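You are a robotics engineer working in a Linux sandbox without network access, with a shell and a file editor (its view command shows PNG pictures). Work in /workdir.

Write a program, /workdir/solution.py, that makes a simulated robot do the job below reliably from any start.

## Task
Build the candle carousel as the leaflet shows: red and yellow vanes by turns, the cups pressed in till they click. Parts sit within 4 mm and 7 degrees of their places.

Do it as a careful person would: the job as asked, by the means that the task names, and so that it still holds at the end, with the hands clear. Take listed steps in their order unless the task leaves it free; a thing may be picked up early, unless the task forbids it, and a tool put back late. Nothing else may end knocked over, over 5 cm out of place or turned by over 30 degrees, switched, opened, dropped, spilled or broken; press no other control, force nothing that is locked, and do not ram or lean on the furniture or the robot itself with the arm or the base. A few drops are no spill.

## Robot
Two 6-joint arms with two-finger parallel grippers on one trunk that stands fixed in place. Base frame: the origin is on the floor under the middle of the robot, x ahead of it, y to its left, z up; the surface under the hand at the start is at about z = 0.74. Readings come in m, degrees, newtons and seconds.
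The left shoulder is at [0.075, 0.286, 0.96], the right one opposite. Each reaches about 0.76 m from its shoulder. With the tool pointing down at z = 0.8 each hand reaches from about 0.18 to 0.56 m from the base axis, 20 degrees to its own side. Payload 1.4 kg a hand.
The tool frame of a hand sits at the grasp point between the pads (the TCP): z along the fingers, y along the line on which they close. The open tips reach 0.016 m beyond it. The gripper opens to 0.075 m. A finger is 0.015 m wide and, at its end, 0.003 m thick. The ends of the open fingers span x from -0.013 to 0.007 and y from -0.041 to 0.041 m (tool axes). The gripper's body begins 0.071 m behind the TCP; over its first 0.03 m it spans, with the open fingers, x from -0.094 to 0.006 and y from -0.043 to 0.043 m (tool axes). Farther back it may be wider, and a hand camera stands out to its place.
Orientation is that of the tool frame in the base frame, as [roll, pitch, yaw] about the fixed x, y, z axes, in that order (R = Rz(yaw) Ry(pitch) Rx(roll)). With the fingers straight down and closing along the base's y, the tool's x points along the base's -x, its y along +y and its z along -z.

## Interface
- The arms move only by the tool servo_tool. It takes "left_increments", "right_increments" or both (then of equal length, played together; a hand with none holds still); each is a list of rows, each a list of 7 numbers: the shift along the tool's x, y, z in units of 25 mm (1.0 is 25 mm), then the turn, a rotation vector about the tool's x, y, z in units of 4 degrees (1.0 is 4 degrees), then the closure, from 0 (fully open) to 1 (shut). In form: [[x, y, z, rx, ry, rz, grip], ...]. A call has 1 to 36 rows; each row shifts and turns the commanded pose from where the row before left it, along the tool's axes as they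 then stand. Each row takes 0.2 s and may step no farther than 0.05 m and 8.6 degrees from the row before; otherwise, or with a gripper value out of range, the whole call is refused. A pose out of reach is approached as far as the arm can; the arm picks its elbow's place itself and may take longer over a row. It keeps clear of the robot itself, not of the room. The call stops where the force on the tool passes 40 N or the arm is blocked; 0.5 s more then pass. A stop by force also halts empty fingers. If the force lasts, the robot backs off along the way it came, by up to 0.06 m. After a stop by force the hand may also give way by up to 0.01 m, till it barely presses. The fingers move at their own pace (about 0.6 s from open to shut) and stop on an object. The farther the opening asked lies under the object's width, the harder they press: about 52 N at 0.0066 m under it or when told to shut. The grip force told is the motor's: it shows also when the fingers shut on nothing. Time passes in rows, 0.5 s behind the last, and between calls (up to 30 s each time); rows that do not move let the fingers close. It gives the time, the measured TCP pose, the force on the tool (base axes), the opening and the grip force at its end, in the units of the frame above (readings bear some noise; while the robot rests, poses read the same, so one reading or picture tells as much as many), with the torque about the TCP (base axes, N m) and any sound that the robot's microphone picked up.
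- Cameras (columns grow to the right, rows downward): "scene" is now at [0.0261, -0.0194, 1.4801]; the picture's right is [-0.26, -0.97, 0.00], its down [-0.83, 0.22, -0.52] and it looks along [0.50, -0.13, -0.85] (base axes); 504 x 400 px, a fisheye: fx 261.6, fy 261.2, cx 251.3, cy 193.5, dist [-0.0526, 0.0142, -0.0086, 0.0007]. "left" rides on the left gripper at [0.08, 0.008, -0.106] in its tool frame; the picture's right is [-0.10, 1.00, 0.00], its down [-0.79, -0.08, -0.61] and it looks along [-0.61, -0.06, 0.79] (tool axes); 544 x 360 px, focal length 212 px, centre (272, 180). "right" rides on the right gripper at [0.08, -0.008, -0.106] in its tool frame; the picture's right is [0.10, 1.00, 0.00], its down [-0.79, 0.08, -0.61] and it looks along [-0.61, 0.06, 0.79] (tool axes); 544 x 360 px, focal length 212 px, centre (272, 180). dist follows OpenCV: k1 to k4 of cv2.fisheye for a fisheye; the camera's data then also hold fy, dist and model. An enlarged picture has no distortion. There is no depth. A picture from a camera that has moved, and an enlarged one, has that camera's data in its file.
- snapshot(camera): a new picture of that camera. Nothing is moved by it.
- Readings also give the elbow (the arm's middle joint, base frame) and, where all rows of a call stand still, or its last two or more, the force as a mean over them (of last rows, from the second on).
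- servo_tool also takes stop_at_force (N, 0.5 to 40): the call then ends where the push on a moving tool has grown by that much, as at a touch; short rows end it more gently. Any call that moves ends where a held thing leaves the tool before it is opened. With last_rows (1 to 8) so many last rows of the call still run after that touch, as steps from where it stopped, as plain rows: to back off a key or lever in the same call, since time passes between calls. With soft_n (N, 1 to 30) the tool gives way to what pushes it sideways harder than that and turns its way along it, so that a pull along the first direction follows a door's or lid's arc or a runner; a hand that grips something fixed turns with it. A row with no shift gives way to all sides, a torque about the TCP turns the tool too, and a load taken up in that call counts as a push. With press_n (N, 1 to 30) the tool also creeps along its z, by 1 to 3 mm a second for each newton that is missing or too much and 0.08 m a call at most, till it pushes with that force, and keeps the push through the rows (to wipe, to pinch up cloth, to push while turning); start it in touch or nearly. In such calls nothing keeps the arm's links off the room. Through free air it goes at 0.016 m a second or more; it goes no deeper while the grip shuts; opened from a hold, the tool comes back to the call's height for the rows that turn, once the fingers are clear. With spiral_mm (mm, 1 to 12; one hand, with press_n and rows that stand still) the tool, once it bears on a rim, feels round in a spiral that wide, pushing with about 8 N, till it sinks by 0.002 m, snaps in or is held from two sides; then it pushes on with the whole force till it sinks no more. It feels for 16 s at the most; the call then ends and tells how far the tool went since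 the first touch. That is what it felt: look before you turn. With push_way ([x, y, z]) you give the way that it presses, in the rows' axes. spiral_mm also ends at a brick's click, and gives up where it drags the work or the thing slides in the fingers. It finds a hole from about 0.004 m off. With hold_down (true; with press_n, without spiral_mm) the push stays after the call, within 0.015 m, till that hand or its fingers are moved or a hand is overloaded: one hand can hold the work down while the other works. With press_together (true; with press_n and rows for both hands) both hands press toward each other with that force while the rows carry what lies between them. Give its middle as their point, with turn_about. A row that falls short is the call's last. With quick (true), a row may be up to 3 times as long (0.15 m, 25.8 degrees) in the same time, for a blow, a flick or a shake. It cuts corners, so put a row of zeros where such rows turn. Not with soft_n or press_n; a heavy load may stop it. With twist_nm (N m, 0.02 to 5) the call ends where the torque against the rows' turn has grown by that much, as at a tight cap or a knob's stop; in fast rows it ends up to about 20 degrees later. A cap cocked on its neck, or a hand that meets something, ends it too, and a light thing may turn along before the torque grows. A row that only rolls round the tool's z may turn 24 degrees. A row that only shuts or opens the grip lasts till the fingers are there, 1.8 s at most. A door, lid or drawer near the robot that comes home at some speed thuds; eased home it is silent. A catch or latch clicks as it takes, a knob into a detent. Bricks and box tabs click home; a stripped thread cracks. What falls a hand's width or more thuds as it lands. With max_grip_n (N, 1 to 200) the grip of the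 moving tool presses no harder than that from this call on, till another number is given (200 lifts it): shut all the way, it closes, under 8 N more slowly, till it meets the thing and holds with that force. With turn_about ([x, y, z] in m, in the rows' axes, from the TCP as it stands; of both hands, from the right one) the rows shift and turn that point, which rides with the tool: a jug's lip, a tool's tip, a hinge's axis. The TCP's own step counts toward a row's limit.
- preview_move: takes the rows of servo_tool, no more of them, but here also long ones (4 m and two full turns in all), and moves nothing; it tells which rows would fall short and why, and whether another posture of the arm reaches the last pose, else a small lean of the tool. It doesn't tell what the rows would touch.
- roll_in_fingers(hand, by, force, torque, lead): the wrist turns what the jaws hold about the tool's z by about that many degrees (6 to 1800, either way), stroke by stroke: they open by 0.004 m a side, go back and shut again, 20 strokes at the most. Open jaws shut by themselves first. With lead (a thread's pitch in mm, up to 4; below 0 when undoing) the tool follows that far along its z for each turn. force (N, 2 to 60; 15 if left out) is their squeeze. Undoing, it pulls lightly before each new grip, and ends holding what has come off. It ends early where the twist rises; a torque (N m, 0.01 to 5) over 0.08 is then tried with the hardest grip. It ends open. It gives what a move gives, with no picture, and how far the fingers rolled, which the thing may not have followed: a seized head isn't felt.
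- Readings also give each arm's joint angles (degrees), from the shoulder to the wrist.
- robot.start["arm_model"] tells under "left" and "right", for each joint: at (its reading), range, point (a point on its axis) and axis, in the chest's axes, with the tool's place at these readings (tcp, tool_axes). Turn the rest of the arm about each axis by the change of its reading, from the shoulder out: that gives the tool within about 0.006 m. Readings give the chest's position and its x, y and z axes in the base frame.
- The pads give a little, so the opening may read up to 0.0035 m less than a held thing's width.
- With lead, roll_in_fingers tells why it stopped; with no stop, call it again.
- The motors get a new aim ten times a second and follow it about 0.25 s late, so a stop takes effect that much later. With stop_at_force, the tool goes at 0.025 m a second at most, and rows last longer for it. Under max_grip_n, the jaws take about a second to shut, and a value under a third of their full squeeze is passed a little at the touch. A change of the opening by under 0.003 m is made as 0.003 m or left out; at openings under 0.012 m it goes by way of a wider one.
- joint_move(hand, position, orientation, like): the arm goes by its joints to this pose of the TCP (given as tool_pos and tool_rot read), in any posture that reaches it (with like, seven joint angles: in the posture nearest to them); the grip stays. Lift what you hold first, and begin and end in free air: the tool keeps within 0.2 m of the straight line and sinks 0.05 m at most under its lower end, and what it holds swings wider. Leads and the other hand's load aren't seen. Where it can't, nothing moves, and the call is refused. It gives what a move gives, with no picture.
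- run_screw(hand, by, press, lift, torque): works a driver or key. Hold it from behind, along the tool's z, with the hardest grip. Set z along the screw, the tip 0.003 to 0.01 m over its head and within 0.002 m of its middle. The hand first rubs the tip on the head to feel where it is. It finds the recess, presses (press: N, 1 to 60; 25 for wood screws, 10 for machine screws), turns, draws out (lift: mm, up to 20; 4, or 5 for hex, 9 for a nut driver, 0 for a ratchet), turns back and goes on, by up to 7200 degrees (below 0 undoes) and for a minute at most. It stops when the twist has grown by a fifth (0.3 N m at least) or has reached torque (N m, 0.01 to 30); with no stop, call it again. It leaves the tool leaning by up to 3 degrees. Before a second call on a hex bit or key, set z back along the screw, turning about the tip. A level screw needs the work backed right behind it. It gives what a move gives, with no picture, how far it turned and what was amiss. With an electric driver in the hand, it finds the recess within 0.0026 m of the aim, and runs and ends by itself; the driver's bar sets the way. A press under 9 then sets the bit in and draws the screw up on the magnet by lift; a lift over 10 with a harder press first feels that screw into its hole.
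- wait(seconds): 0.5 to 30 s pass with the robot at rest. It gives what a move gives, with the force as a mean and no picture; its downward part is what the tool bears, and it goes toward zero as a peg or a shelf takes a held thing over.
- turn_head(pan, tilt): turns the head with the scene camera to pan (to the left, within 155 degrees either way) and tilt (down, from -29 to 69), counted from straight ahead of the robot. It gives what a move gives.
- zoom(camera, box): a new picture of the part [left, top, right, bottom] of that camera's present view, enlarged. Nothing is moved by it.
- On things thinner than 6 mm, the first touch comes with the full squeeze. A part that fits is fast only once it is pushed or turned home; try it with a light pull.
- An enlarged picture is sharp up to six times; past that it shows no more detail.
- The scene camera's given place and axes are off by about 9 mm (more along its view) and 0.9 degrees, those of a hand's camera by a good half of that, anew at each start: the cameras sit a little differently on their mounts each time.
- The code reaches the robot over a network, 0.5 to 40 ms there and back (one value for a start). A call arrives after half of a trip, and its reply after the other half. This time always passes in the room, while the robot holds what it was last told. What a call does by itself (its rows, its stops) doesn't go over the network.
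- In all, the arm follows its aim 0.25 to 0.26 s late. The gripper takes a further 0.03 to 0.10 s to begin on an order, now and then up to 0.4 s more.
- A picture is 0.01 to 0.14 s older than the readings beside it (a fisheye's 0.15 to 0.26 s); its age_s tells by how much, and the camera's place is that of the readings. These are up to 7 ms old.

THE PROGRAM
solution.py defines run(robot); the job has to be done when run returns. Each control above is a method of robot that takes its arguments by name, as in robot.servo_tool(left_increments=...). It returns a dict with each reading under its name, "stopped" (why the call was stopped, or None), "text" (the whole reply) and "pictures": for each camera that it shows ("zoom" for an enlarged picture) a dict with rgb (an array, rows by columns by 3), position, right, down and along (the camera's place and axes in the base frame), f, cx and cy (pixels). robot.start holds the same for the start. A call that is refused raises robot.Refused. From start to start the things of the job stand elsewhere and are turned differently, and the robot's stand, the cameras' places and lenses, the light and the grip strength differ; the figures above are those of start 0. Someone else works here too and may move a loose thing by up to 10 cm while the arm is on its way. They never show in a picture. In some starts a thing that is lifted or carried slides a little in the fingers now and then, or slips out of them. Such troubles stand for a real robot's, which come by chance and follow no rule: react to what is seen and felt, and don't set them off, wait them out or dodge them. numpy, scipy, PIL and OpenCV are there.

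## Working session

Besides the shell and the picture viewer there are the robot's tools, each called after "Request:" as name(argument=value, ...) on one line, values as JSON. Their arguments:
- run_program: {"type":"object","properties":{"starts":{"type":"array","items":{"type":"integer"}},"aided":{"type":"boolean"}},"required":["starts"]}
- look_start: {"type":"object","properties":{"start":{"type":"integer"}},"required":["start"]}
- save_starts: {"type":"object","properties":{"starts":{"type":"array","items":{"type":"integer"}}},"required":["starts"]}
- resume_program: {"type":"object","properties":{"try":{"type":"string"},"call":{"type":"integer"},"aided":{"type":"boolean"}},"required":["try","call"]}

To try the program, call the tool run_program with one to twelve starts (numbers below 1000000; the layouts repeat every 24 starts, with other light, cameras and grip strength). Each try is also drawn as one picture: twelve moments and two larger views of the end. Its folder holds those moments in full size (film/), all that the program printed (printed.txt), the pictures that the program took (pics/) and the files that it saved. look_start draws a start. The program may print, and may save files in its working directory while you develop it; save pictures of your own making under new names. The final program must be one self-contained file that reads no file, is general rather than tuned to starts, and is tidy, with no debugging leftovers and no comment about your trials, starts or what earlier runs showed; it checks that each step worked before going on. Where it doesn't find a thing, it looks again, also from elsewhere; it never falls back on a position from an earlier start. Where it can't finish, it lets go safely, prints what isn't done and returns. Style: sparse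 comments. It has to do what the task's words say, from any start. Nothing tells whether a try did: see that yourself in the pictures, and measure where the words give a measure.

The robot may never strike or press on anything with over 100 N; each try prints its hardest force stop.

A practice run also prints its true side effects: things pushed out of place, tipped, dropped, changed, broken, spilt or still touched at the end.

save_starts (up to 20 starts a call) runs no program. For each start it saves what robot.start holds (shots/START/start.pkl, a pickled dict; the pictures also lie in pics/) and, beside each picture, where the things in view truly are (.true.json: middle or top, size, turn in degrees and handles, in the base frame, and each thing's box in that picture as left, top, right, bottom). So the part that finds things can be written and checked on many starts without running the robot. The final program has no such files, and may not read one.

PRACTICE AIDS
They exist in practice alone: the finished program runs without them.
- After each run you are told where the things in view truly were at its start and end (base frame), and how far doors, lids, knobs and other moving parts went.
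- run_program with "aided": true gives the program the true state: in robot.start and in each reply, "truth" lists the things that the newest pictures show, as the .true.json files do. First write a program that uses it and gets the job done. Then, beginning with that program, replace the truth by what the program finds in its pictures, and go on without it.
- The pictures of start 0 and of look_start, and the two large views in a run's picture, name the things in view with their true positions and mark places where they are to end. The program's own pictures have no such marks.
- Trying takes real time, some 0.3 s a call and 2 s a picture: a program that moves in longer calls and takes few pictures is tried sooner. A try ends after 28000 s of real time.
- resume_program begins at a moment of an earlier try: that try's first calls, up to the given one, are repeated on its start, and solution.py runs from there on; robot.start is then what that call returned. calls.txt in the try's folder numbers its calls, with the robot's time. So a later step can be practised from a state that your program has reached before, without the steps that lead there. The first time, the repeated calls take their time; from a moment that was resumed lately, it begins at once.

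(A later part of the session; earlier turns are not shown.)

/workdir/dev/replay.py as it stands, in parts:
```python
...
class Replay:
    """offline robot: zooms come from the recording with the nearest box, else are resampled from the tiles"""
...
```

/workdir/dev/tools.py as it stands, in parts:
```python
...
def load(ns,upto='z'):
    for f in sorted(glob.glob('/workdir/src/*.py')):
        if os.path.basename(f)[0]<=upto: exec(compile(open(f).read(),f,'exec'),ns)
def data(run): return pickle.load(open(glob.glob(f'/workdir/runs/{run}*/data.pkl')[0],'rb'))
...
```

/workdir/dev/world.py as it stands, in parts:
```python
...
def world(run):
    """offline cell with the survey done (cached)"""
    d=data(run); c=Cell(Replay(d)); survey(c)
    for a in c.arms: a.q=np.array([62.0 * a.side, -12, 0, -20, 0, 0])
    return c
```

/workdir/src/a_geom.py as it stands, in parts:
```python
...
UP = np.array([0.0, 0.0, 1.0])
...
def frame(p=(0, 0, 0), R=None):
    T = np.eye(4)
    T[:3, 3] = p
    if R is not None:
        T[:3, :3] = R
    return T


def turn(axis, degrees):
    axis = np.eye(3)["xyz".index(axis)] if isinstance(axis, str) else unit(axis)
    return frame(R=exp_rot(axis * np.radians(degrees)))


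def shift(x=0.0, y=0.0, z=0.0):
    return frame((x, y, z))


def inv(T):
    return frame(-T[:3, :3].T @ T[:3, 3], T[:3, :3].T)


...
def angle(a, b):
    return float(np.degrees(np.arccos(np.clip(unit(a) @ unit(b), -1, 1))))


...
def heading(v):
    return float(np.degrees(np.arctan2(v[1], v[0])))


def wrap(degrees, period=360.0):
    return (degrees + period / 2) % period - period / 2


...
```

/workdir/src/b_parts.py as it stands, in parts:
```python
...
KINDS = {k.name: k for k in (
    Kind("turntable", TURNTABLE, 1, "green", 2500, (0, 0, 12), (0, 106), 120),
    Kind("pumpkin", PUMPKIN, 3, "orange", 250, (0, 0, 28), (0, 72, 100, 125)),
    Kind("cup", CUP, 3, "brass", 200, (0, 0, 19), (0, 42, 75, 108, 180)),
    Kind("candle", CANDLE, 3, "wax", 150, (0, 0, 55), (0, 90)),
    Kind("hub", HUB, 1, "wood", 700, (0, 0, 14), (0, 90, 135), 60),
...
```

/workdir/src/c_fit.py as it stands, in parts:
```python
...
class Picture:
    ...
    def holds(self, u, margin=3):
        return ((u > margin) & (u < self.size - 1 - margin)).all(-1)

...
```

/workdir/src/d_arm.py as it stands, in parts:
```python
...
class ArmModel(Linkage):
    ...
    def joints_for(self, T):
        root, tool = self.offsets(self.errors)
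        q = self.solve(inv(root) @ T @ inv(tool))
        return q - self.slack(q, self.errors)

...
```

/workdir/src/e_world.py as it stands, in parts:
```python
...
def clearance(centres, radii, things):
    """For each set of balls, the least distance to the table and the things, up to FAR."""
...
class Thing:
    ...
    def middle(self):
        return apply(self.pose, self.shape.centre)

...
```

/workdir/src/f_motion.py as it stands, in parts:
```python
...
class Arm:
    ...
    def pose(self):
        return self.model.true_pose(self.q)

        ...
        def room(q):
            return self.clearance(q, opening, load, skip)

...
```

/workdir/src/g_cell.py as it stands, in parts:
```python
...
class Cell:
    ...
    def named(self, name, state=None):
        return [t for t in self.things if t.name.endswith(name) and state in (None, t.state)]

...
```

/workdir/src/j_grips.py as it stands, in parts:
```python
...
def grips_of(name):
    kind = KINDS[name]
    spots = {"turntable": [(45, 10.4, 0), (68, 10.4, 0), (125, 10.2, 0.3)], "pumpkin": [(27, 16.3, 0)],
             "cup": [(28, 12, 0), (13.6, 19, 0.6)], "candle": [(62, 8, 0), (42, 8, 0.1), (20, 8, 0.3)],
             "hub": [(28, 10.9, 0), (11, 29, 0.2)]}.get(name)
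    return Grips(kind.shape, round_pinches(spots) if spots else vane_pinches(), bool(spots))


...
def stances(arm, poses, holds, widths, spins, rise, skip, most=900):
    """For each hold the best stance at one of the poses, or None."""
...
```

```bash
cd /workdir && cat src/i_look.py src/j_grips.py; cat dev/rec.py dev/replay.py dev/t_find.py dev/world.py dev/x_cal.py dev/x_close.py dev/build.py dev/tools.py
```

```text
# ---------------------------------------------------------------- looking from the hands

def outlooks(arm, point, distances, leans=(-10, 75), count=300, jitter=0.15):
    """Joint angles, picked at random, at which the hand's camera looks at the point."""
    random, poses = arm.random, []
    facing = heading(point - arm.model.root[:3, 3])
    for _ in range(count):
        T = leaning(facing + random.uniform(-55, 55), random.uniform(*leans), random.uniform(-1, 1) ** 3 * 200)
        ahead = unit([*random.uniform(-jitter, jitter, 2), 1]) * random.uniform(*distances)
        poses.append(shift(*(point - apply(T @ arm.mount, ahead))) @ T)
    q = arm.model.joints_for(np.array(poses))
    return q[arm.model.room(q) > 8]


def telling_views(arm, point, count):
    """Views of the base that tell the most about the arm."""
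    q = outlooks(arm, point, (0.2, 0.3), (-15, 50), 900)
    tools = arm.model.true_pose(q)
    q = q[(tools[:, 2, 3] > TABLE_Z + 0.12) & ((tools @ arm.mount)[:, 2, 2] < -0.55)]
    q = q[arm.clearance(q, FULL_OPENING) >= FAR][:70]
    models, doubt, views = [arm.model.linearised(x, arm.mount)[1:] for x in q], arm.model.doubt, []
    for _ in range(count):
        best = int(np.argmax([np.linalg.slogdet(H @ doubt @ H.T + play)[1] for H, play in models]))
        H, play = models[best]
        doubt = doubt - doubt @ H.T @ np.linalg.solve(H @ doubt @ H.T + play, H @ doubt)
        views.append(q[best])
    return sorted(views, key=lambda x: x[5])


def seat_camera(arm, shots):
    """Finds the camera's place on the hand from the fingers in its pictures."""
    camera = Guess(arm.told_mount, spread(6, 0.4))
    sights = [Sight(picture, camera, fingers(opening), Guess(np.eye(4))) for picture, _, opening in shots]
    snap_to(sights[0], 24, camera)
    adjust(sights, (16, 10, 6, 4))
    if np.median([s.score for s in sights]) < 0.6:
        raise Trouble(f"the {arm.hand} camera doesn't show its fingers")
    arm.mount = camera.pose


def sight_base(cell, arm, picture, q, opening):
    """Fits the hand's camera to the base, and lets the arm's model learn from that."""
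    sights = []
    for roll in (0, -4, 4):
        camera = arm.model.expect(q, arm.mount)
        screens = [Thing("fingers", fingers(opening, True), camera.pose @ inv(arm.mount))]
        camera.pose = camera.pose @ turn("z", roll)
        sight = Sight(picture, camera, BASE, Guess(cell.base.pose), screens, 400)
        for reach, reaches in ((48, (12,)), (8, (8, 5, 4))):
            snap_to(sight, reach, camera)
            adjust([sight], reaches)
            screens[0].pose = camera.pose @ inv(arm.mount)
        sights.append(sight)
    sight = max(sights, key=lambda s: s.score)
    if sight.score > 0.5:
        arm.model.learn(q, arm.mount, sight.camera)
    return sight


def calibrate(cell, arm):
    """Learns where the hand and its camera truly are, first from one high view of the base, then from several."""
    shots, top = [], apply(cell.base.pose, [0, 0, 17 * MM])
    way = unit((top - arm.model.root[:3, 3]) * [1, 1, 0])
    first = arm.model.joints_for(frame(arm.model.root[:3, 3] * [1, 1, 0] + 0.33 * way + 1.0 * UP) @ leaning(heading(way), 0))
    for count in (1, 6):
        for i, q in enumerate(telling_views(arm, top, count) if shots else [first]):
            arm.asked = (0.075, 0.045, 0.02)[i % 3]
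            arm.travel(q, 0.035)
            cell.call("wait", seconds=0.5)
            shots.append((Picture(cell.robot.snapshot(camera=arm.hand)["pictures"][arm.hand]), arm.q, arm.opening))
        seat_camera(arm, shots)
        arm.model.forget()
        arm.sights = [sight_base(cell, arm, *shot) for shot in shots]
        sights = [s for s in arm.sights if s.score > 0.5]
    if len(sights) < 4:
        raise Trouble(f"the {arm.hand} camera doesn't show the base")
    spots = np.c_[circle(0, 0, 0.06), np.full(24, 17 * MM)]
    wood = np.vstack([s.picture.sample(s.picture.project(apply(s.relative(), spots))[None])[0] for s in sights])
    arm.gains, arm.asked = WOOD_RGB / np.median(wood, 0), FULL_OPENING
    cell.park(arm)


def known_about(T, origin, mm, degrees):
    """Information on a pose at `origin` that is uncertain by so much along and about the axes of T."""
    A = np.kron(np.eye(2), T[:3, :3])
    A[:3, 3:] = -skew(origin - T[:3, 3]) @ T[:3, :3]
    return np.linalg.inv(A @ np.linalg.inv(spread(mm, degrees)) @ A.T)


def in_fingers(arm, looseness=1.0):
    return known_about(arm.pose(), arm.load.pose[:3, 3], (2 * looseness, 0.7, 2 * looseness), (2.5, 4 * looseness, 2.5))


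def standing(thing):
    """What is known of a thing that isn't in a hand."""
    if thing.state != "loose":
        return spread([3, 3, 1.5], [0.6, 0.6, 4])
    if angle(thing.pose[:3, 2], UP) < 5:
        return spread([6, 6, 1.2], [1.5, 1.5, 8])
    return known_about(frame(thing.middle()), thing.pose[:3, 3], [6, 6, 2], 6)


def whole_of(thing):
    return apply(thing.pose, box_around(thing.shape.centre, thing.shape.half + 0.014))


def observe(cell, viewers, known, focus, reach=5 * MM):
    """Fits things to new pictures of the focus, trusting the first camera's place; gives each thing's score."""
    bodies = {thing: Guess(thing.pose, information) for thing, information in known.items()}
    sights, scales = [], []
    for viewer in viewers:
        camera = Guess(viewer.camera(), spread(2.5, 0.3) if sights else None)
        picture, eye = viewer.picture(focus), camera.pose[:3, 3]
        scales.append(picture.f / np.linalg.norm(focus.mean(0) - eye))
        for i, (thing, body) in enumerate(bodies.items()):
            sight = Sight(picture, camera, thing.shape, body, cell.screens(eye, thing.middle(), thing.shape.radius, [thing]), 300)
            sight.thing = thing
            sights.append(sight)
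            if camera.known is None or not i:
                snap_to(sight, int(np.clip(reach * scales[-1], 4, 80)), camera if len(scales) > 1 else body)
        for reaches in ((int(np.clip(0.003 * scales[-1], 6, 16)), 7), (5, 4) if viewer is viewers[-1] else ()):
            adjust(sights, reaches)
            for thing, body in bodies.items():
                thing.pose = body.pose
    cell.settle(bodies)
    cell.last = sights
    counts = np.array([[len(s.points) * (s.thing is t) for s in sights] for t in bodies])
    return counts @ [s.score for s in sights] / (counts.sum(1) + 10)


def look_at_load(cell, arm):
    """Finds how the thing lies in the fingers; tells whether it is there."""
    thing, tool = arm.load, arm.pose()
    camera = Guess(arm.camera())
    starts = [tool @ turn("y", tilt) @ arm.hold for tilt in (0, -12, 12, -28, 28)]
    starts = [Guess(T, known_about(tool, T[:3, 3], (5, 1, 5), (4, 10, 4))) for T in starts]
    picture = arm.picture(whole_of(thing))
    sight = best_fit(picture, camera, thing.shape, starts, cell.screens(camera.pose[:3, 3], tool[:3, 3], 0.01, [thing]), 0.01)
    cell.last = [sight]
    if sight.score > 0.4:
        thing.pose = sight.body.pose
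        cell.settle([thing])
    return sight.score > 0.4


def in_sight(cell, eye, points, but=(), more=()):
    """The share of the points that nothing hides from the eye."""
    hidden = np.zeros(len(points), bool)
    for t in [*cell.screens(eye, points.mean(0), 0.03, but), *more]:
        back = inv(t.pose)
        hidden |= t.shape.blocks(apply(back, eye), apply(back, points), 2 * MM, -0.4 * MM)
    return 1 - hidden.mean()


def post_lookout(cell, arm, points, but):
    """Sends the idle hand to where it sees the points across the working hand's line of sight."""
    idle, middle = cell.other(arm), points.mean(0)
    q = outlooks(idle, middle, (0.2, 0.36), (0, 75), 500)
    eyes = (idle.model.true_pose(q) @ idle.mount)[:, :3, 3]
    rays = unit(eyes - middle)
    costs = (np.abs(rays @ unit(arm.camera()[:3, 3] - middle)) + 2 * np.maximum(0.4 - rays[:, 2], 0)
             + 1.5 * np.linalg.norm(eyes - middle, axis=1) + 0.2 * idle.sweep(q - idle.q))
    clear = np.nonzero(idle.clearance(q, FULL_OPENING) > 0.028)[0] if len(q) else []
    best = sorted(clear, key=lambda i: costs[i])[:25]
    best.sort(key=lambda i: costs[i] - 3 * in_sight(cell, eyes[i], points, but))
    idle.asked = FULL_OPENING
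    for i in best[:3]:
        if idle.plan(q[i], 0.022) is not None:
            idle.travel(q[i])
            cell.call("wait", seconds=0.5)
            return idle
    return cell.head


# ---------------------------------------------------------------- ways to hold a part

BACK = 0.055
SPARES = (0.016, 0.009)


def pinch(point, closing, pointing, depth):
    """The part's pose in the tool frame when the pads meet it at the point, `depth` mm beyond the TCP."""
    R = np.array([cross(closing, pointing), closing, pointing]).T
    return inv(frame((np.array(point) - depth * np.array(pointing)) * MM, R))


def fan(first, second, degrees):
    return [np.cos(a) * np.array(first) + np.sin(a) * np.array(second) for a in np.radians(degrees)]


def round_pinches(spots):
    return [(pinch((0, 0, z), (0, side, 0), way, depth), 2 * r, cost + 0.02 * depth)
            for z, r, cost in spots for way in fan(-UP, (1, 0, 0), range(0, 181, 10)) for side in (1, -1) for depth in (2, 9)]


def vane_pinches():
    x, y, z = LEAF[:3, :3].T
    on_leaf, circuit = (lambda *p: apply(LEAF, np.array(p) * MM) / MM), range(0, 360, 10)
    spots = [((6, 0, 23), (0, 1, 0), fan((1, 0, 0), UP, circuit), 4.8, 0.0),
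             ((15, 0, 24), (0, 1, 0), fan((1, 0, 0), UP, circuit), 4.8, 0.0),
             (on_leaf(28, 0, 0), z, fan(x, y, circuit), 1.5, 0.0),
             (on_leaf(46, 0, 0), z, fan(x, y, circuit), 1.5, 0.1),
             (on_leaf(64, 0, 0), z, fan(x, y, circuit), 1.5, 0.3)]
    return [(pinch(point, side * np.array(closing), way, depth), width, cost + 0.02 * depth)
            for point, closing, ways, width, cost in spots for way in ways for side in (1, -1) for depth in (3, 10)]


class Grips:
    """The pinches that touch the shape with the pads alone; `spins` are the turns that a round shape doesn't show."""

    def __init__(self, shape, pinches, is_round):
        skin, kept = shape.skin(0.0025), []
        for hold, width, cost in pinches:
            P = apply(hold, skin)
            shut, ajar = fingers(width * MM, True), fingers(min(width * MM + SPARES[1], FULL_OPENING), True)
            balls = hand_balls(0.0, "left")
            palm = shape.distance(apply(inv(hold), balls[0][-len(PALM_BALLS) - 1:])) - balls[1][-len(PALM_BALLS) - 1:]
            if (shut.distance(P).min() > -0.2 * MM and palm.min() > 0.008
                    and ajar.distance(P + np.array([0, 0.008, 0.016, 0.03])[:, None, None] * UP).min() > 0.0025):
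                kept.append((hold, width * MM, cost))
        self.holds, self.widths, self.costs = (np.array(x) for x in zip(*kept))
        self.spins = turns(2, np.arange(0, 360, 10 if is_round else 360))


@functools.lru_cache(None)
def grips_of(name):
    kind = KINDS[name]
    spots = {"turntable": [(45, 10.4, 0), (68, 10.4, 0), (125, 10.2, 0.3)], "pumpkin": [(27, 16.3, 0)],
             "cup": [(28, 12, 0), (13.6, 19, 0.6)], "candle": [(62, 8, 0), (42, 8, 0.1), (20, 8, 0.3)],
             "hub": [(28, 10.9, 0), (11, 29, 0.2)]}.get(name)
    return Grips(kind.shape, round_pinches(spots) if spots else vane_pinches(), bool(spots))


class Stance:
    """An arm with a part at `pose`, held as `hold`; `opening` is how wide the fingers go to take it or let go."""

    def __init__(self, cost, arm, pose, hold, width, opening):
        self.cost, self.arm, self.pose, self.hold, self.width, self.opening = cost, arm, pose, hold, width, opening
        self.tool = pose @ inv(hold)


def stance_costs(arm, tools, widths, rise, skip, least=1.5 * MM):
    """What it costs to come to each tool pose along the fingers, and to go up from it by `rise`; and the opening."""
    ways = np.stack([tools, tools @ shift(z=-0.4 * BACK), tools @ shift(z=-BACK), shift(z=0.5 * rise) @ tools,
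                     shift(z=rise) @ tools, shift(z=-0.004) @ tools])
    q = arm.model.joints_for(ways)
    room = arm.model.room(q).min(0)
    costs, openings = np.full(len(tools), np.inf), np.zeros(len(tools))
    for n, spare in enumerate(SPARES):
        live = np.nonzero((room > 3) & (costs > 1.2))[0]
        wide, clear = np.minimum(widths + spare, FULL_OPENING), np.full(len(tools), FAR)
        for k in range(5):
            if len(live):
                found = arm.clearance(q[k, live], (wide if k < 3 else widths)[live], skip=skip, mate=False)
                clear[live] = np.minimum(clear[live], found)
                live = live[found > least]
        cost = 0.003 / np.maximum(clear[live], 0.5 * MM) + 5 / room[live] + 0.4 * n
        better = live[cost < costs[live]]
        costs[live], openings[better] = np.minimum(costs[live], cost), wide[better]
    return costs, openings


def stances(arm, poses, holds, widths, spins, rise, skip, most=900):
    """For each hold the best stance at one of the poses, or None."""
    posed = (np.array(poses)[:, None] @ spins).reshape(-1, 4, 4)
    tools = posed @ np.linalg.inv(holds)[:, None]
    room = arm.model.room(arm.model.joints_for(tools))
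    rank = np.argsort(np.argsort(-room, axis=1), axis=1)
    i, j = np.nonzero(room > 3)
    order = np.argsort(rank[i, j] % 3 * 100 + rank[i, j], kind="stable")[:most]
    i, j = i[order], j[order]
    found = [None] * len(holds)
    if len(i):
        costs, openings = stance_costs(arm, tools[i, j], widths[i], rise, skip)
        for k in np.argsort(-costs):
            if np.isfinite(costs[k]):
                found[i[k]] = Stance(costs[k], arm, posed[j[k]], holds[i[k]], widths[i[k]], openings[k])
                found[i[k]].place = j[k] // len(spins)
    return found
import pickle, time, os
class Tap:
    """records pictures and replies"""
    def __init__(s,robot): s.r=robot; s.start=robot.start; s.Refused=robot.Refused; s.P=[]; s.L=[]; s.truth=robot.start.get('truth'); s.last=robot.start; s.n=0
    def __getattr__(s,name):
        def f(**kw):
            r=getattr(s.r,name)(**kw); s.n+=1
            if r.get('truth'): s.truth=r['truth']
            if 'left_tool_pos' in r: s.last=r
            st={k:v for k,v in s.last.items() if k not in('pictures','arm_model','truth')}
            for c,p in (r.get('pictures') or {}).items(): s.P.append((kw.get('camera',c),p,st,r.get('truth')))
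            s.L.append((name,kw,st,r.get('text')))
            return r
        return f
    def save(s,**more): pickle.dump(dict(P=s.P,L=s.L,start=s.start,**more),open('data.pkl','wb'))
from tools import *
class Replay:
    """offline robot: zooms come from the recording with the nearest box, else are resampled from the tiles"""
    def __init__(s,d):
        s.start=d['start']; s.d=d; s.Z=[(np.array(l[1]['box']),p[1]) for l,p in zip([l for l in d['L'] if l[0]=='zoom'],[p for p in d['P'] if 'dist' not in p[1]]) if l[1]['camera']=='scene']
        s.state=[l[2] for l in d['L'] if l[0]=='turn_head'][0]; s.full=[p[1] for p in d['P'] if 'dist' in p[1]][0]; s.n=0
    def servo_tool(s,**k): return s.state
    def turn_head(s,**k): return s.state
    def snapshot(s,**k): return {'pictures':{'scene':s.full}}
    def zoom(s,camera,box):
        b=np.array(box); s.n+=1
        def cost(z):
            c=z[0]; m=(b[:2]+b[2:])/2; out=max(0,*(c[:2]-m+min(22,(b[2]-b[0])/2.5)),*(m-c[2:]+min(22,(b[2]-b[0])/2.5)))
            return out*10+abs((c[2]-c[0])-(b[2]-b[0]))*.5+.1*np.abs(c-b).max()
        return {'pictures':{'zoom':min(s.Z,key=cost)[1]}}
def truths(d): return list({(t['name'],tuple(t['centre'])):t for p in d['P'] for t in p[3] or []}.values())
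from replay import *
import time
load(globals(),'h')
ims=[]
for run in sys.argv[1:]:
    d=data(run); R=Replay(d); c=Cell(R); t0=time.time(); survey(c); T=truths(d); o=''
    b=[t for t in T if 'base' in t['name']][0]; off=c.base.middle()-b['centre']; off[2]=0
    for t in c.things:
        if not t.kind: continue
        cand=[x for x in T if x['name'].split()[-1]==t.kind.family]; x=min(cand,key=lambda x:np.linalg.norm(t.middle()-off-x['centre']),default=None)
        e=np.linalg.norm(t.middle()-off-x['centre'])*1000 if x else 999; tilt=angle(t.pose[:3,2],UP)
        o+=' %s%s:%.2f/%s'%(t.name[:3],'H' if t.holder else '',t.sight.score,'%.0f'%e+('' if abs(tilt-x['tilt'])<7 else '!%d~%d'%(tilt,x['tilt'])) if e<50 else '?%d'%tilt)
        if t.sight.score<.6 or 6<e<50 or (e<50 and abs(tilt-x['tilt'])>=7): ims.append((run[-2:]+t.name,cv2.resize(overlay([t.sight],scale=2,crop=True),(200,200))))
    print(run,'%.0fs'%(time.time()-t0),R.n,len(c.things),o)
if ims: montd(ims[:32],cols=8)
from replay import *
import time
load(globals(),'y')
def world(run):
    """offline cell with the survey done (cached)"""
    d=data(run); c=Cell(Replay(d)); survey(c)
    for a in c.arms: a.q=np.array([62.0 * a.side, -12, 0, -20, 0, 0])
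    return c
def run(robot):
    robot=Tap(robot); c=Cell(robot); t0=time.process_time(); np.set_printoptions(precision=2,suppress=True,linewidth=170)
    try:
        survey(c)
        for a in c.arms:
            calibrate(c,a)
            print(a.hand,np.array([s.score for s in a.own]),np.array([s.score for s in a.sights]),a.gains,gap(a.mount,a.told_mount)*([1000]*3+[57.3]*3))
            print(a.model.errors)
        a=c.arms[1]; top=apply(c.base.pose,[0,0,.017]); rnd=np.random.default_rng(1); E=[]
        for k in range(4):
            T=shift(*(top+[-.04,-.04,.09]))@leaning(35,25+10*k)
            a.travel(a.model.joints_for(T))
            for j in range(4):
                T=shift(*(rnd.normal(size=3)*[.001,.003,.008,.002][j]))@T; o=[]
                for i in range(7):
                    a.toward(T,share=.8 if i else 1); e=gap(T,a.pose()); o.append('%.1f,%.1f,%.1f/%.1f'%(*(e[:3]*1000),np.degrees(np.linalg.norm(e[3:]))))
                E.append(' '.join(o))
            p=Picture(robot.snapshot(camera='right')['pictures']['right'],a.gains); before=a.camera(); s=sight_base(c,a,p,a.q,a.opening)
            print('check %.2f'%s.score,gap(s.camera.pose@inv(a.mount),before@inv(a.mount))*([1000]*3+[57.3]*3))
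        open('fine.txt','w').write('\n'.join(E))
    finally: robot.save()
    print(len(c.things),'things %.1fs'%(time.process_time()-t0))
def run(robot):
    robot=Tap(robot); c=Cell(robot); np.set_printoptions(precision=2,suppress=True,linewidth=170); V=[]
    try:
        survey(c)
        for a in c.arms:
            calibrate(c,a); print(a.hand,np.array([s.score for s in a.sights]))
        for name in ('pumpkin','cup','candle','hub','turntable','yellow vane','red vane'):
            for n,t in enumerate(c.named(name)[:1 if name=='candle' else 3]):
                if 'vane' in name and t.holder: continue
                a=c.arms[int(t.middle()[1]<0)]
                for k,p in enumerate([t.middle()] if name!='turntable' else [apply(t.pose,[0,0,.01]),apply(t.pose,[0,0,.175])]):
                    q=outlooks(a,p,(.17,.22),(-10,70),500,.1); q=q[a.clearance(q,.075)>.018]; C=a.model.true_pose(q)@a.mount
                    vis=[not any(s.shape.blocks(apply(inv(s.pose),T[:3,3]),apply(inv(s.pose),p[None]))[0] for s in c.things if s is not t) for T in C]
                    q,C=q[vis],C[vis]; D=unit(C[:,:3,3]-p)
                    if not len(q): continue
                    pick=[int(np.argmin(D[:,2]))]
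                    for _ in range(2): pick.append(int(np.argmin((D@D[pick].T).max(1))))
                    for i in pick:
                        try: a.travel(q[i])
                        except Trouble as e: print(e); continue
                        c.call('wait',seconds=.5)
                        V.append((name,n,t.pose,a.camera(),a.picture(box_around(p,t.shape.radius*.8 if name!='turntable' else (.05,.02)[k])),[s for s in c.screens(a.camera()[:3,3],p,.06,[t]) if s.name!='arm'],a.pose()))
            for a in c.arms: c.park(a)
    finally: robot.save(V=[(n,i,T,C,p.__dict__,[(s.name,s.pose) for s in sc],tool) for n,i,T,C,p,sc,tool in V])
import sys,glob
s=''.join(open(f).read() for f in sorted(glob.glob('/workdir/src/*.py')))
for f in sys.argv[1:]: s+='\n\n'+open(f).read()
open('/workdir/solution.py','w').write(s); compile(s,'solution.py','exec'); print(s.count('\n'),'lines')
import sys,pickle,glob,os
sys.path.insert(0,'/workdir/dev')
import numpy as np, cv2
from mont import montd
np.set_printoptions(precision=2,suppress=True,linewidth=170)
def load(ns,upto='z'):
    for f in sorted(glob.glob('/workdir/src/*.py')):
        if os.path.basename(f)[0]<=upto: exec(compile(open(f).read(),f,'exec'),ns)
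def data(run): return pickle.load(open(glob.glob(f'/workdir/runs/{run}*/data.pkl')[0],'rb'))
def overlay(sights,scale=1,flip=False,crop=False):
    im=np.clip(sights[0].picture.rgb,0,255).astype(np.uint8); im=cv2.resize(im,None,fx=scale,fy=scale,interpolation=cv2.INTER_CUBIC)
    for s in sights:
        s.match(4)
        if not len(s.points): continue
        s.pull(1.0)
        for u,q in zip(s.pixels,s.support):
            cv2.circle(im,tuple(np.round(((u+0.5)*scale-0.5)*16).astype(int).tolist()),14,(0,255,0) if q>0.3 else (0,80,255),-1,cv2.LINE_AA,4)
    if crop:
        u=np.vstack([s.pixels for s in sights if len(s.points)])*scale; a=np.maximum(u.min(0)-20,0).astype(int); b=(u.max(0)+20).astype(int); im=im[a[1]:b[1],a[0]:b[0]]
    return im[::-1,::-1].copy() if flip else im
def shapefit(ns,build,par,sig,sights,iters=4,reach=5,verbose=True):
    """joint fit of shape parameters (dict) and free poses"""
    bld=lambda p,key: build(p) if key is None else build(p,key)
    apply=ns['apply']; keys=[k for k in par if sig.get(k,sig['*'])>0]; p0=dict(par)
    free=list({id(g): g for s in sights for g in (s.camera, s.body) if g.known is not None}.values())
    slot={id(g):slice(6*i,6*i+6) for i,g in enumerate(free)}; n=6*len(free)
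    for it in range(iters):
        SH={key:(bld(par,key),[bld({**par,k:par[k]+1e-3},key) for k in keys]) for key in {getattr(s,'key',None) for s in sights}}
        H=np.zeros((n+len(keys),)*2); b=np.zeros(n+len(keys)); rs=[]
        for g in free:
            H[slot[id(g)],slot[id(g)]]+=g.known; b[slot[id(g)]]+=g.known@ns['gap'](g.prior,g.pose)
        for i,k in enumerate(keys):
            w=1/sig.get(k,sig['*'])**2; H[n+i,n+i]+=w; b[n+i]+=w*(p0[k]-par[k])
        for s in sights:
            sh,ds=SH[getattr(s,'key',None)]; s.shape=sh; s.match(reach)
            if not len(s.points): continue
            r,w,Jb,Jc=s.pull(max(1.2,reach*0.45)); J=np.zeros((len(r),len(b))); rs.append(s.score)
            for g,P in ((s.body,Jb),(s.camera,Jc)):
                if g.known is not None: J[:,slot[id(g)]]+=P
            for i,d in enumerate(ds):
                dP=np.zeros((len(r),3))
                for j in np.unique(s.solid):
                    m=s.solid==j; dv=(d.drawn[j].vertices-sh.drawn[j].vertices)[sh.drawn[j].edges[s.edge[m]]]
                    dP[m]=dv[:,0]*(1-s.along[m])+dv[:,1]*s.along[m]
                J[:,n+i]=((dP@s.body.pose[:3,:3].T)*Jb[:,:3]).sum(1)/1e-3
            w=w*4
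            H+=J.T@(J*w[:,None]); b+=J.T@(r*w)
        C=np.linalg.inv(H); st=C@b
        for g in free: g.pose=ns['nudge'](g.pose,st[slot[id(g)]])
        par={**par,**{k:par[k]+st[n+i] for i,k in enumerate(keys)}}
    for s in sights: s.shape=bld(par,getattr(s,'key',None))
    if verbose: print('score %.2f'%np.mean(rs),' '.join('%s=%.2f(%.2f)'%(k,par[k],C[n+i,n+i]**.5) for i,k in enumerate(keys)))
    return par
```

```bash
cd /workdir && ls runs; ls start0 start0/pics; ls runs/016_start0; ls shots | head -30; ls pics | head
```

```text
002_start1
003_start0
004_start0
005_start0
006_start0
006_start1
006_start5
006_start9
007_start0
008_start0
009_start0
009_start3
009_start6
010_start3
011_start0
012_start10
012_start11
012_start2
012_start3
012_start4
012_start5
012_start6
012_start7
012_start8
012_start9
013_start11
013_start2
013_start3
013_start6
013_start7
013_start8
014_start1
014_start4
015_start6
015_start8
016_start0
start0:
pics

start0/pics:
000_left.json
000_left.png
000_right.json
000_right.png
000_scene.json
000_scene.png
calls.txt
data.pkl
film
film.png
pics
printed.txt
solution.py
0
1
10
11
2
3
4
5
6
7
8
9
```

View /workdir/start0/pics/000_scene.png

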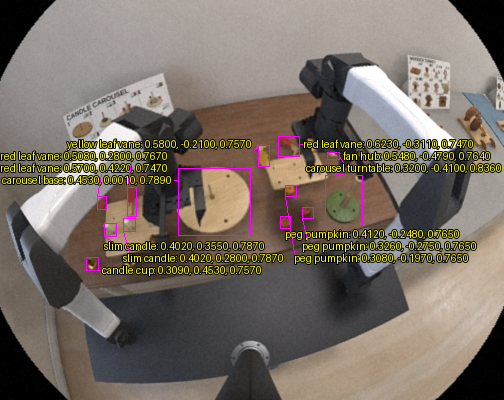

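```bash
cd /workdir/dev && cat > t_list.py <<'E'
from world import *
for run in ['013_start2','013_start3','013_start6','013_start7','013_start8','013_start11','014_start1','014_start4']:
    c=world(run); o=''
    for t in c.things:
        if t.name=='leaflet': continue
        m=t.middle(); o+=' %s%s(%.2f,%.2f%s)'%(t.name[:3],'H' if t.holder else '',m[0],m[1],'' if angle(t.pose[:3,2],UP)<8 else ' t%d'%angle(t.pose[:3,2],UP) + (' y%d'%heading(t.pose[:,0]) if 'vane' in t.name else ''))
    print(run,o)
E
python3 t_list.py; python3 -c "
import pickle;d=pickle.load(open('/workdir/runs/016_start0/data.pkl','rb'));print(d['start']['truth'][:4]); print([l[3] for l in d['L'] if l[0]=='servo_tool'][:1])"
```

```text
013_start2  bas(0.46,0.04) boa(0.48,0.35) boa(0.50,-0.24) tur(0.32,-0.40) redH(0.58,-0.24) redH(0.56,0.34) pum(0.30,-0.17) pum(0.44,-0.39) pum(0.28,-0.10) yelH(0.55,0.26) yel(0.73,-0.09 t43 y28) yel(0.74,-0.31 t42 y-47) canH(0.45,0.28) canH(0.46,0.36) canH(0.47,0.43) cup(0.28,0.33) cup(0.31,0.41) cup(0.38,0.29) hub(0.39,-0.19)
013_start3  bas(0.48,0.08) boa(0.47,0.38) boa(0.55,-0.21) tur(0.37,-0.33) redH(0.62,-0.21) redH(0.56,0.38) red(0.50,0.57 t43 y161) pum(0.39,-0.19) pum(0.50,-0.37) pum(0.71,-0.29) yelH(0.62,-0.13) yel(0.64,-0.39 t42 y12) yelH(0.56,0.30) canH(0.45,0.30) canH(0.45,0.38) canH(0.45,0.45) cup(0.30,0.30) cup(0.32,0.43) cup(0.33,0.49) hub(0.32,-0.14)
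013_start6  bas(0.50,-0.01) boa(0.50,0.27) boa(0.53,-0.29) tur(0.41,-0.49) red(0.56,0.46 t41 y-12) redH(0.61,-0.30) redH(0.59,0.27) pum(0.43,-0.25 t71) pum(0.34,-0.31) pum(0.40,-0.37) yel(0.71,-0.34 t41 y-64) yelH(0.59,0.19) yel(0.77,-0.18 t45 y29) canH(0.48,0.27) canH(0.48,0.19) canH(0.48,0.34) cup(0.35,0.20) cup(0.37,0.43) cup(0.42,0.26) hub(0.37,-0.21)
013_start7  bas(0.51,0.04) boa(0.50,0.34) boa(0.48,-0.21) tur(0.39,-0.43) redH(0.56,-0.20) redH(0.59,0.30) redH(0.62,0.36) pum(0.56,-0.43 t67) pum(0.36,-0.24 t69) pum(0.68,-0.13) yel(0.71,-0.25 t42 y70) yel(0.55,-0.13) yelH(0.55,0.23) canH(0.52,0.41) canH(0.49,0.34) canH(0.46,0.28) cup(0.34,0.37) cup(0.32,0.28) cup(0.36,0.53)
013_start8  bas(0.49,-0.02) boa(0.55,0.25) boa(0.54,-0.31) tur(0.38,-0.46) red(0.72,-0.26 t42 y31) red(0.54,0.47 t42 y25) redH(0.64,0.26) pum(0.54,-0.47 t40) pum(0.41,-0.21) pum(0.51,-0.24 t49) yel(0.70,-0.15 t43 y103) yel(0.75,-0.40 t51 y-138) yelH(0.65,0.19) canH(0.54,0.18) canH(0.53,0.25) canH(0.53,0.33) cup(0.43,0.30 t41) cup(0.34,0.20) cup(0.47,0.36 t41)
013_start11  bas(0.51,0.04) boa(0.44,0.34) boa(0.49,-0.25) tur(0.35,-0.46) redH(0.52,0.42) redH(0.57,-0.25) redH(0.53,0.34) pum(0.37,-0.27) pum(0.31,-0.26) pum(0.49,-0.42) yelH(0.57,-0.18) yel(0.69,-0.34 t43 y120) yelH(0.53,0.27) canH(0.42,0.26) canH(0.42,0.34) canH(0.42,0.41) cup(0.32,0.44 t42) cup(0.29,0.37) cup(0.30,0.21) hub(0.37,-0.18)
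014_start1  bas(0.46,-0.03) boa(0.43,0.27) boa(0.50,-0.31) tur(0.29,-0.46) redH(0.58,-0.34) red(0.53,0.38 t10 y-38) redH(0.52,0.27) pum(0.34,-0.22) pum(0.27,-0.22) pum(0.31,-0.31) yelH(0.56,-0.41) yelH(0.52,0.19) yelH(0.60,-0.26) canH(0.41,0.19) canH(0.41,0.27) canH(0.41,0.34) cup(0.26,0.31) cup(0.25,0.42) cup(0.27,0.20) hub(0.43,-0.50)
014_start4  bas(0.46,0.09) boa(0.46,0.37) boa(0.51,-0.19) tur(0.37,-0.39) redH(0.59,-0.20) red(0.49,0.55 t41 y23) red(0.53,0.37) pum(0.28,-0.20) pum(0.67,-0.34) pum(0.46,-0.26 t60) yelH(0.59,-0.12) yel(0.48,-0.43 t41 y-64) yelH(0.55,0.30) canH(0.44,0.37) canH(0.43,0.44) canH(0.44,0.29) cup(0.37,0.36) cup(0.29,0.57) cup(0.26,0.25) hub(0.36,-0.12)
[{'name': 'carousel base', 'centre': [0.453, 0.001, 0.789], 'size': [0.243, 0.243, 0.098], 'yaw': -74.0, 'tilt': 0, 'foot_top_z': [0.74, 0.838]}, {'name': 'carousel turntable', 'centre': [0.32, -0.41, 0.836], 'size': [0.121, 0.122, 0.191], 'yaw': 138.0, 'tilt': 0, 'foot_top_z': [0.74, 0.931]}, {'name': 'peg pumpkin', 'centre': [0.412, -0.248, 0.765], 'size': [0.033, 0.032, 0.05], 'yaw': -86.0, 'tilt': 0, 'foot_top_z': [0.74, 0.79]}, {'name': 'slim candle', 'centre': [0.402, 0.355, 0.787], 'size': [0.016, 0.016, 0.082], 'yaw': -90.0, 'tilt': 0, 'foot_top_z': [0.746, 0.828]}]Traceback (most recent call last):
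  File "<string>", line 2, in <module>
    import pickle;d=pickle.load(open('/workdir/runs/016_start0/data.pkl','rb'));print(d['start']['truth'][:4]); print([l[3] for l in d['L'] if l[0]=='servo_tool'][:1])
                                                                                                                                     ~^^^^^
KeyError: 'L'
```

```bash
cd /workdir && head -12 runs/015_start6/calls.txt | cut -c1-200; wc -l runs/015_start6/calls.txt; python3 -c "
import pickle;d=pickle.load(open('/workdir/runs/015_start6/data.pkl','rb'));print(len(d['L']),[l[0] for l in d['L']][:12]); print([l[3] for l in d['L'] if l[0]=='servo_tool'][3]); print([l[2] for l in d['L'] if l[0]=='servo_tool'][3].keys())"; cat dev/mont.py
```

```text
1 2.6 s servo_tool
2 5.1 s servo_tool
3 6.3 s turn_head
4 6.3 s snapshot
5 6.3 s zoom
6 6.4 s zoom
7 6.4 s zoom
8 8.8 s zoom
9 9.2 s zoom
10 9.8 s zoom
11 10.3 s zoom
12 11.2 s zoom
182 runs/015_start6/calls.txt
182 ['servo_tool', 'servo_tool', 'turn_head', 'snapshot', 'zoom', 'zoom', 'zoom', 'zoom', 'zoom', 'zoom', 'zoom', 'zoom']
time_s: 28.6
left_tool_pos: [0.4327, 0.0357, 0.9085]
left_tool_rot: [141.3, -29.2, 45.0]
left_contact_force: [0.6, -1.3, -0.2]
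left_ft_torque: [0.0, 0.04, -0.02]
left_opening: 0.075
left_grip_force: 0.1
left_joint angles: [49.1, 17.7, 0.0, 124.2, -3.1, 115.1, -105.9]
left_elbow: [0.126, 0.224, 1.2121]
right_tool_pos: [0.1929, -0.5491, 1.0979]
right_tool_rot: [179.9, 31.1, 117.9]
right_contact_force: [0.6, -0.8, 0.2]
right_ft_torque: [-0.01, 0.01, 0.02]
right_opening: 0.075
right_grip_force: 0.1
right_joint angles: [-61.9, -11.4, 0.0, 89.9, 70.4, 90.0, 0.2]
right_elbow: [0.045, -0.2721, 1.219]
left joints allow a turn about the tool's z of: [10.0, -230.0]
chest position: [0.0, 0.0, 0.9601]
chest axes: [[1.0, 0.0, 0.0], [0.0, 1.0, 0.0], [0.0, 0.0, 1.0]]
head pan, tilt: [0.0, 56.1]
dict_keys(['stopped', 'text', 'time_s', 'left_tool_pos', 'left_tool_rot', 'left_contact_force', 'left_ft_torque', 'left_opening', 'left_grip_force', 'left_joint angles', 'left_elbow', 'right_tool_pos', 'right_tool_rot', 'right_contact_force', 'right_ft_torque', 'right_opening', 'right_grip_force', 'right_joint angles', 'right_elbow', "left joints allow a turn about the tool's z of", 'chest position', 'chest axes', 'head pan, tilt'])
import sys
from PIL import Image, ImageDraw
def mont(files,out,cols=3,scale=1.0):
    ims=[Image.open(f).convert('RGB') for f in files]
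    ims=[i.resize((int(i.width*scale),int(i.height*scale)),Image.LANCZOS) for i in ims]
    w=max(i.width for i in ims);h=max(i.height for i in ims)
    rows=(len(ims)+cols-1)//cols
    M=Image.new('RGB',(w*cols,h*rows))
    for k,(i,f) in enumerate(zip(ims,files)):
        ImageDraw.Draw(i).text((2,2),f.split('/')[-1][:-4],fill=(0,255,255))
        M.paste(i,((k%cols)*w,(k//cols)*h))
    M.save(out)
if __name__=='__main__':
    mont(sys.argv[3:],'/tmp/m.png',int(sys.argv[1]),float(sys.argv[2]))
def montd(items,out='/tmp/m.png',cols=3,scale=1.0):
    ims=[Image.fromarray(a) for n,a in items]
    ims=[i.resize((int(i.width*scale),int(i.height*scale)),Image.LANCZOS) for i in ims]
    w=max(i.width for i in ims);h=max(i.height for i in ims)
    rows=(len(ims)+cols-1)//cols
    M=Image.new('RGB',(w*cols,h*rows))
    for k,(i,(n,a)) in enumerate(zip(ims,items)):
        ImageDraw.Draw(i).text((2,2),str(n),fill=(0,255,255))
        M.paste(i,((k%cols)*w,(k//cols)*h))
    M.save(out)
```

```bash
cd /workdir/dev && cat > t_plan.py <<'E'
from world import *
def setup(run):
    c=world(run); b=c.base
    t=c.named('turntable')[0]; t.pose=b.pose@shift(z=.0204); t.state='set'
    return c,b,t
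c,b,tt=setup('013_start3')
print(b.pose[:3,3])
for n in KINDS:
    t0=time.time(); g=grips_of(n); print(n,len(g.holds),'%.1fs'%(time.time()-t0))
# pumpkin put by heading
g=grips_of('pumpkin')
for arm in c.arms:
    o=''; t0=time.time()
    for h in range(0,360,30):
        P=frame(tt.pose[:3,3])@turn('z',h)@shift(.041,0,.0008)
        S=[s for s in stances(arm,[P],g.holds,g.widths,g.spins,.035,[]) if s]
        o+=' %d:%s'%(h,'%d/%.2f'%(len(S),min(s.cost for s in S)) if S else '-')
    print(arm.hand,o,'%.1fs'%(time.time()-t0))
hub=c.named('hub')[0]; hub.pose=tt.pose@shift(z=.1752); g=grips_of('hub')
for arm in c.arms:
    S=[s for s in stances(arm,[hub.pose],g.holds,g.widths,g.spins,.04,[hub]) if s]; print('hub',len(S),min([s.cost for s in S],default=None))
g=grips_of('red vane')
for arm in c.arms:
    o=''; t0=time.time()
    for h in range(0,360,20):
        P=frame(hub.pose[:3,3])@turn('z',h)@shift(.0206,0,.0024)
        S=[s for s in stances(arm,[P],g.holds,g.widths,g.spins,.035,[]) if s]
        o+=' %d:%s'%(h,'%d,%d/%.2f'%(sum(s.width>.003 for s in S),sum(s.width<.003 for s in S),min(s.cost for s in S)) if S else '-')
    print(arm.hand,o,'%.1fs'%(time.time()-t0))
E
python3 t_plan.py
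cat > t_take.py <<'E'
from world import *
for run in ['013_start2','013_start3','013_start6','013_start7','013_start8','013_start11','014_start1','014_start4']:
    c=world(run); o=''; t0=time.time()
    for t in c.things:
        if not t.kind: continue
        g=grips_of(t.name); r=[]
        for arm in c.arms:
            S=[s for s in stances(arm,[t.pose],g.holds,g.widths,g.spins,.03,[t]) if s]
            r.append('%d/%.1f'%(len(S),min(s.cost for s in S)) if S else '-')
        o+=' %s%s:%s'%(t.name[:3],'H' if t.holder else '','|'.join(r))
    print(run,'%.0fs'%(time.time()-t0),o)
E
python3 t_take.py
```

```text
[0.48 0.08 0.74]
turntable 68 0.5s
pumpkin 76 0.2s
cup 98 0.2s
candle 220 0.3s
hub 86 0.2s
red vane 450 1.1s
yellow vane 450 1.1s
left  0:5/1.19 30:9/0.64 60:11/0.59 90:12/0.57 120:12/0.57 150:10/0.58 180:12/0.58 210:12/0.60 240:13/0.62 270:11/0.66 300:6/1.17 330:2/1.96 1.6s
right  0:3/1.19 30:- 60:- 90:2/1.25 120:6/0.75 150:10/0.67 180:9/0.59 210:12/0.56 240:12/0.55 270:9/0.55 300:9/0.55 330:5/0.75 0.9s
hub 34 0.24926354519155006
hub 22 0.26685353579475646
left  0:2,11/0.40 20:2,2/0.82 40:3,0/1.44 60:- 80:- 100:- 120:1,19/0.46 140:1,35/0.28 160:1,37/0.23 180:1,63/0.21 200:0,110/0.19 220:0,107/0.20 240:0,98/0.22 260:0,73/0.20 280:2,46/0.22 300:2,35/0.24 320:2,25/0.24 340:2,17/0.28 0.4s
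right  0:1,26/0.19 20:1,17/0.25 40:1,8/0.30 60:1,4/0.64 80:1,1/1.34 100:- 120:- 140:- 160:- 180:0,12/0.88 200:0,30/0.51 220:0,42/0.31 240:0,54/0.25 260:0,100/0.21 280:0,121/0.20 300:0,110/0.21 320:0,83/0.18 340:0,49/0.17 0.3s
013_start2 4s  tur:6/0.4|36/0.2 redH:-|16/0.4 redH:1/1.9|- pum:22/0.4|22/0.3 pum:-|22/0.2 pum:22/0.3|22/0.3 yelH:15/0.4|5/1.8 yel:-|- yel:-|7/0.8 canH:55/0.2|8/0.4 canH:54/0.2|- canH:58/0.2|- cup:22/0.3|2/0.6 cup:22/0.3|- cup:27/0.3|4/0.4 hub:3/2.0|16/0.2
013_start3 2s  tur:12/0.3|39/0.2 redH:-|5/1.3 redH:-|- red:-|- pum:10/0.3|22/0.3 pum:-|22/0.2 pum:-|4/0.3 yelH:-|- yel:-|7/1.0 yelH:12/0.6|- canH:56/0.2|6/0.4 canH:50/0.2|- canH:58/0.2|- cup:22/0.3|4/0.4 cup:22/0.3|- cup:22/0.2|- hub:16/0.4|17/0.3
013_start6 2s  tur:-|38/0.2 red:16/0.7|- redH:-|15/0.4 redH:1/2.0|- pum:-|8/0.6 pum:2/0.4|22/0.3 pum:-|21/0.3 yel:-|- yelH:3/1.5|1/3.6 yel:-|- canH:52/0.2|6/0.4 canH:55/0.2|14/0.2 canH:59/0.2|- cup:22/0.3|9/0.4 cup:22/0.2|- cup:25/0.2|4/0.4 hub:3/2.0|17/0.2
013_start7 2s  tur:-|39/0.2 redH:-|21/0.4 redH:2/1.6|- redH:3/1.8|- pum:-|6/0.5 pum:2/2.3|6/0.5 pum:-|4/0.4 yel:-|- yel:6/0.4|37/0.3 yelH:16/0.6|27/0.6 canH:57/0.2|- canH:55/0.2|- canH:56/0.2|7/0.3 cup:22/0.3|- cup:22/0.3|4/0.4 cup:22/0.2|-
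013_start8 2s  tur:-|38/0.2 red:-|- red:2/1.5|- redH:-|- pum:-|11/0.4 pum:4/0.4|22/0.3 pum:-|16/0.4 yel:-|- yel:-|1/1.7 yelH:1/1.8|- canH:52/0.2|10/0.3 canH:52/0.1|6/0.5 canH:54/0.2|- cup:16/0.3|6/1.3 cup:22/0.3|11/0.3 cup:55/0.2|-
013_start11 2s  tur:-|38/0.2 redH:1/1.7|- redH:-|18/0.4 redH:1/1.7|- pum:4/0.4|20/0.3 pum:6/0.4|22/0.3 pum:-|22/0.2 yelH:-|1/2.0 yel:-|- yelH:13/0.6|5/1.6 canH:59/0.2|10/0.3 canH:48/0.2|- canH:59/0.2|- cup:20/0.3|- cup:21/0.3|- cup:22/0.3|15/0.4 hub:5/0.9|17/0.2
014_start1 3s  tur:-|35/0.2 redH:-|2/1.4 red:15/0.3|- redH:1/2.5|- pum:11/0.4|22/0.3 pum:16/0.4|22/0.3 pum:3/0.5|22/0.3 yelH:-|17/0.4 yelH:4/1.3|13/0.5 yelH:-|7/1.1 canH:58/0.2|24/0.2 canH:50/0.2|10/0.3 canH:60/0.2|2/1.1 cup:19/0.3|4/0.6 cup:22/0.3|- cup:22/0.3|15/0.4 hub:-|17/0.2
014_start4 2s  tur:4/0.4|39/0.2 redH:-|6/0.4 red:3/0.7|- red:10/0.3|- pum:12/0.4|22/0.3 pum:-|6/0.3 pum:4/0.9|21/0.5 yelH:-|- yel:-|- yelH:10/0.6|- canH:50/0.2|- canH:58/0.2|- canH:55/0.2|6/0.4 cup:27/0.3|- cup:22/0.3|- cup:22/0.3|11/0.5 hub:16/0.3|17/0.3
```

```bash
cd /workdir/dev && cat > t_why.py <<'E'
from world import *
print(Cell(Replay(data('013_start3'))).arms[0].model.limits.T)
for run in ['013_start3','013_start8']:
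    c=world(run)
    for t in c.named('vane'):
        g=grips_of(t.name); arm=c.arms[int(t.middle()[1]<0.05)]
        d=t.pose[:3,3]-arm.model.root[:3,3]
        print(run,t.name,bool(t.holder),'rad %.2f'%np.hypot(*d[:2]),'relyaw %d'%wrap(heading(t.pose[:,0])-heading(d)),'tilt %d'%angle(t.pose[:3,2],UP))
        if not t.holder: continue
        tools=t.pose@np.linalg.inv(g.holds)
        ways=np.stack([tools,tools@shift(z=-BACK),shift(z=.03)@tools]); q=arm.model.joints_for(ways); room=arm.model.room(q)
        ok=np.nonzero(room[0]>0)[0]
        if not len(ok): continue
        cl=arm.clearance(q[0,ok],g.widths[ok]+.009,skip=[t],mate=False)
        for k in np.argsort(-cl)[:4]:
            i=ok[k]; print('   ',inv(g.holds[i])[:3,3]*1000,'lean %d'%angle(tools[i,:3,2],-UP),'room',room[:,i].round(),'clear %.1f'%(cl[k]*1000),q[0,i].round())
E
python3 t_why.py
```

```text
[[ -80.  -88.  -68. -178.  -88. -118.]
 [ 100.  118.   85.   -2.   88.  118.]]
013_start3 red vane True rad 0.52 relyaw -10 tilt 2
    [51.18 -8.1  31.97] lean 61 room [19. 21. 20.] clear 3.6 [ -7.  81. -49. -58.  58. -21.]
    [85.6  -7.46 31.6 ] lean 63 room [28. 32. 30.] clear 3.1 [ -6.  78. -40. -81.  53. -35.]
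    [67.6  -7.46 31.6 ] lean 63 room [35. 31. 35.] clear 2.6 [ -6.  73. -29. -87.  53. -35.]
    [53.57 -2.43 28.63] lean 61 room [18. 21. 20.] clear 2.1 [ -6.  82. -50. -59.  58. -22.]
013_start3 red vane True rad 0.45 relyaw -9 tilt 3
    [ 4.26  0.   32.85] lean 9 room [44. 36. 39.] clear 1.4 [  8.  52. -15. -46.   2.  -9.]
    [ 2.58  0.   32.4 ] lean 18 room [62. 55. 57.] clear 0.7 [  9.  43.   2. -64.   0.  -9.]
    [ 8.57  0.   31.66] lean 38 room [59. 52. 61.] clear 0.6 [ 10.  35.  26. -99.  -4. -10.]
    [ 1.    0.   31.66] lean 28 room [69. 64. 71.] clear 0.1 [  9.  37.  16. -82.  -2. -10.]
013_start3 red vane False rad 0.54 relyaw 134 tilt 43
013_start3 yellow vane True rad 0.54 relyaw -18 tilt 2
    [49.6  -7.46 31.6 ] lean 63 room [41. 37. 41.] clear -3.6 [   2.   68.  -16. -102.   47.  -43.]
    [ 2.58  0.   32.4 ] lean 18 room [28. 33. 24.] clear -5.5 [ 18.  66. -40. -43.  -5. -18.]
    [ 6.34  0.   29.  ] lean 58 room [56. 54. 57.] clear -5.7 [  23.   48.   18. -122.  -19.  -13.]
    [ 8.57  0.   31.66] lean 38 room [60. 58. 60.] clear -5.7 [ 20.  51.  -4. -83. -12. -17.]
013_start3 yellow vane False rad 0.53 relyaw 21 tilt 42
013_start3 yellow vane True rad 0.44 relyaw 0 tilt 3
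    [87.18 -8.1  31.97] lean 63 room [  7. -inf   8.] clear 14.5 [-17.  86. -61. -34.  63.  -1.]
    [89.57 -2.43 28.63] lean 63 room [  8. -inf  10.] clear 13.1 [-16.  86. -60. -36.  63.  -3.]
    [85.6  -7.46 31.6 ] lean 65 room [26. 24. 26.] clear 11.2 [-17.  68. -21. -77.  62. -20.]
    [89.1  -2.24 28.52] lean 65 room [27. 24. 27.] clear 9.2 [-17.  69. -21. -79.  61. -21.]
013_start8 red vane False rad 0.61 relyaw 29 tilt 42
013_start8 red vane False rad 0.45 relyaw 5 tilt 42
013_start8 red vane True rad 0.53 relyaw 9 tilt 3
    [ 2.58  0.   32.4 ] lean 18 room [32. 36. 29.] clear 0.7 [ -6.  63. -36. -45.   7.  10.]
    [ 8.57  0.   31.66] lean 38 room [67. 71. 66.] clear 0.6 [ -7.  48.  -1. -85.  10.   8.]
    [ 1.    0.   31.66] lean 28 room [55. 61. 53.] clear 0.1 [ -7.  53. -13. -67.   9.   9.]
    [-0.43  0.   30.66] lean 38 room [71. 71. 69.] clear -0.2 [ -7.  47.   3. -87.  10.   8.]
013_start8 yellow vane False rad 0.65 relyaw 95 tilt 43
013_start8 yellow vane False rad 0.75 relyaw -132 tilt 51
013_start8 yellow vane True rad 0.55 relyaw 17 tilt 4
    [64.94 -5.54 30.46] lean 71 room [19. 22. 22.] clear 2.8 [-26.  85. -49. -84.  62. -32.]
    [46.94 -5.54 30.46] lean 71 room [25. 21. 25.] clear 1.2 [-27.  79. -38. -88.  63. -30.]
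    [ 2.58  0.   32.4 ] lean 18 room [15. 21. 10.] clear 0.5 [-14.  71. -53. -35.   9.  17.]
    [ 8.57  0.   31.66] lean 38 room [58. 62. 57.] clear 0.4 [-16.  53. -10. -79.  16.  15.]
```

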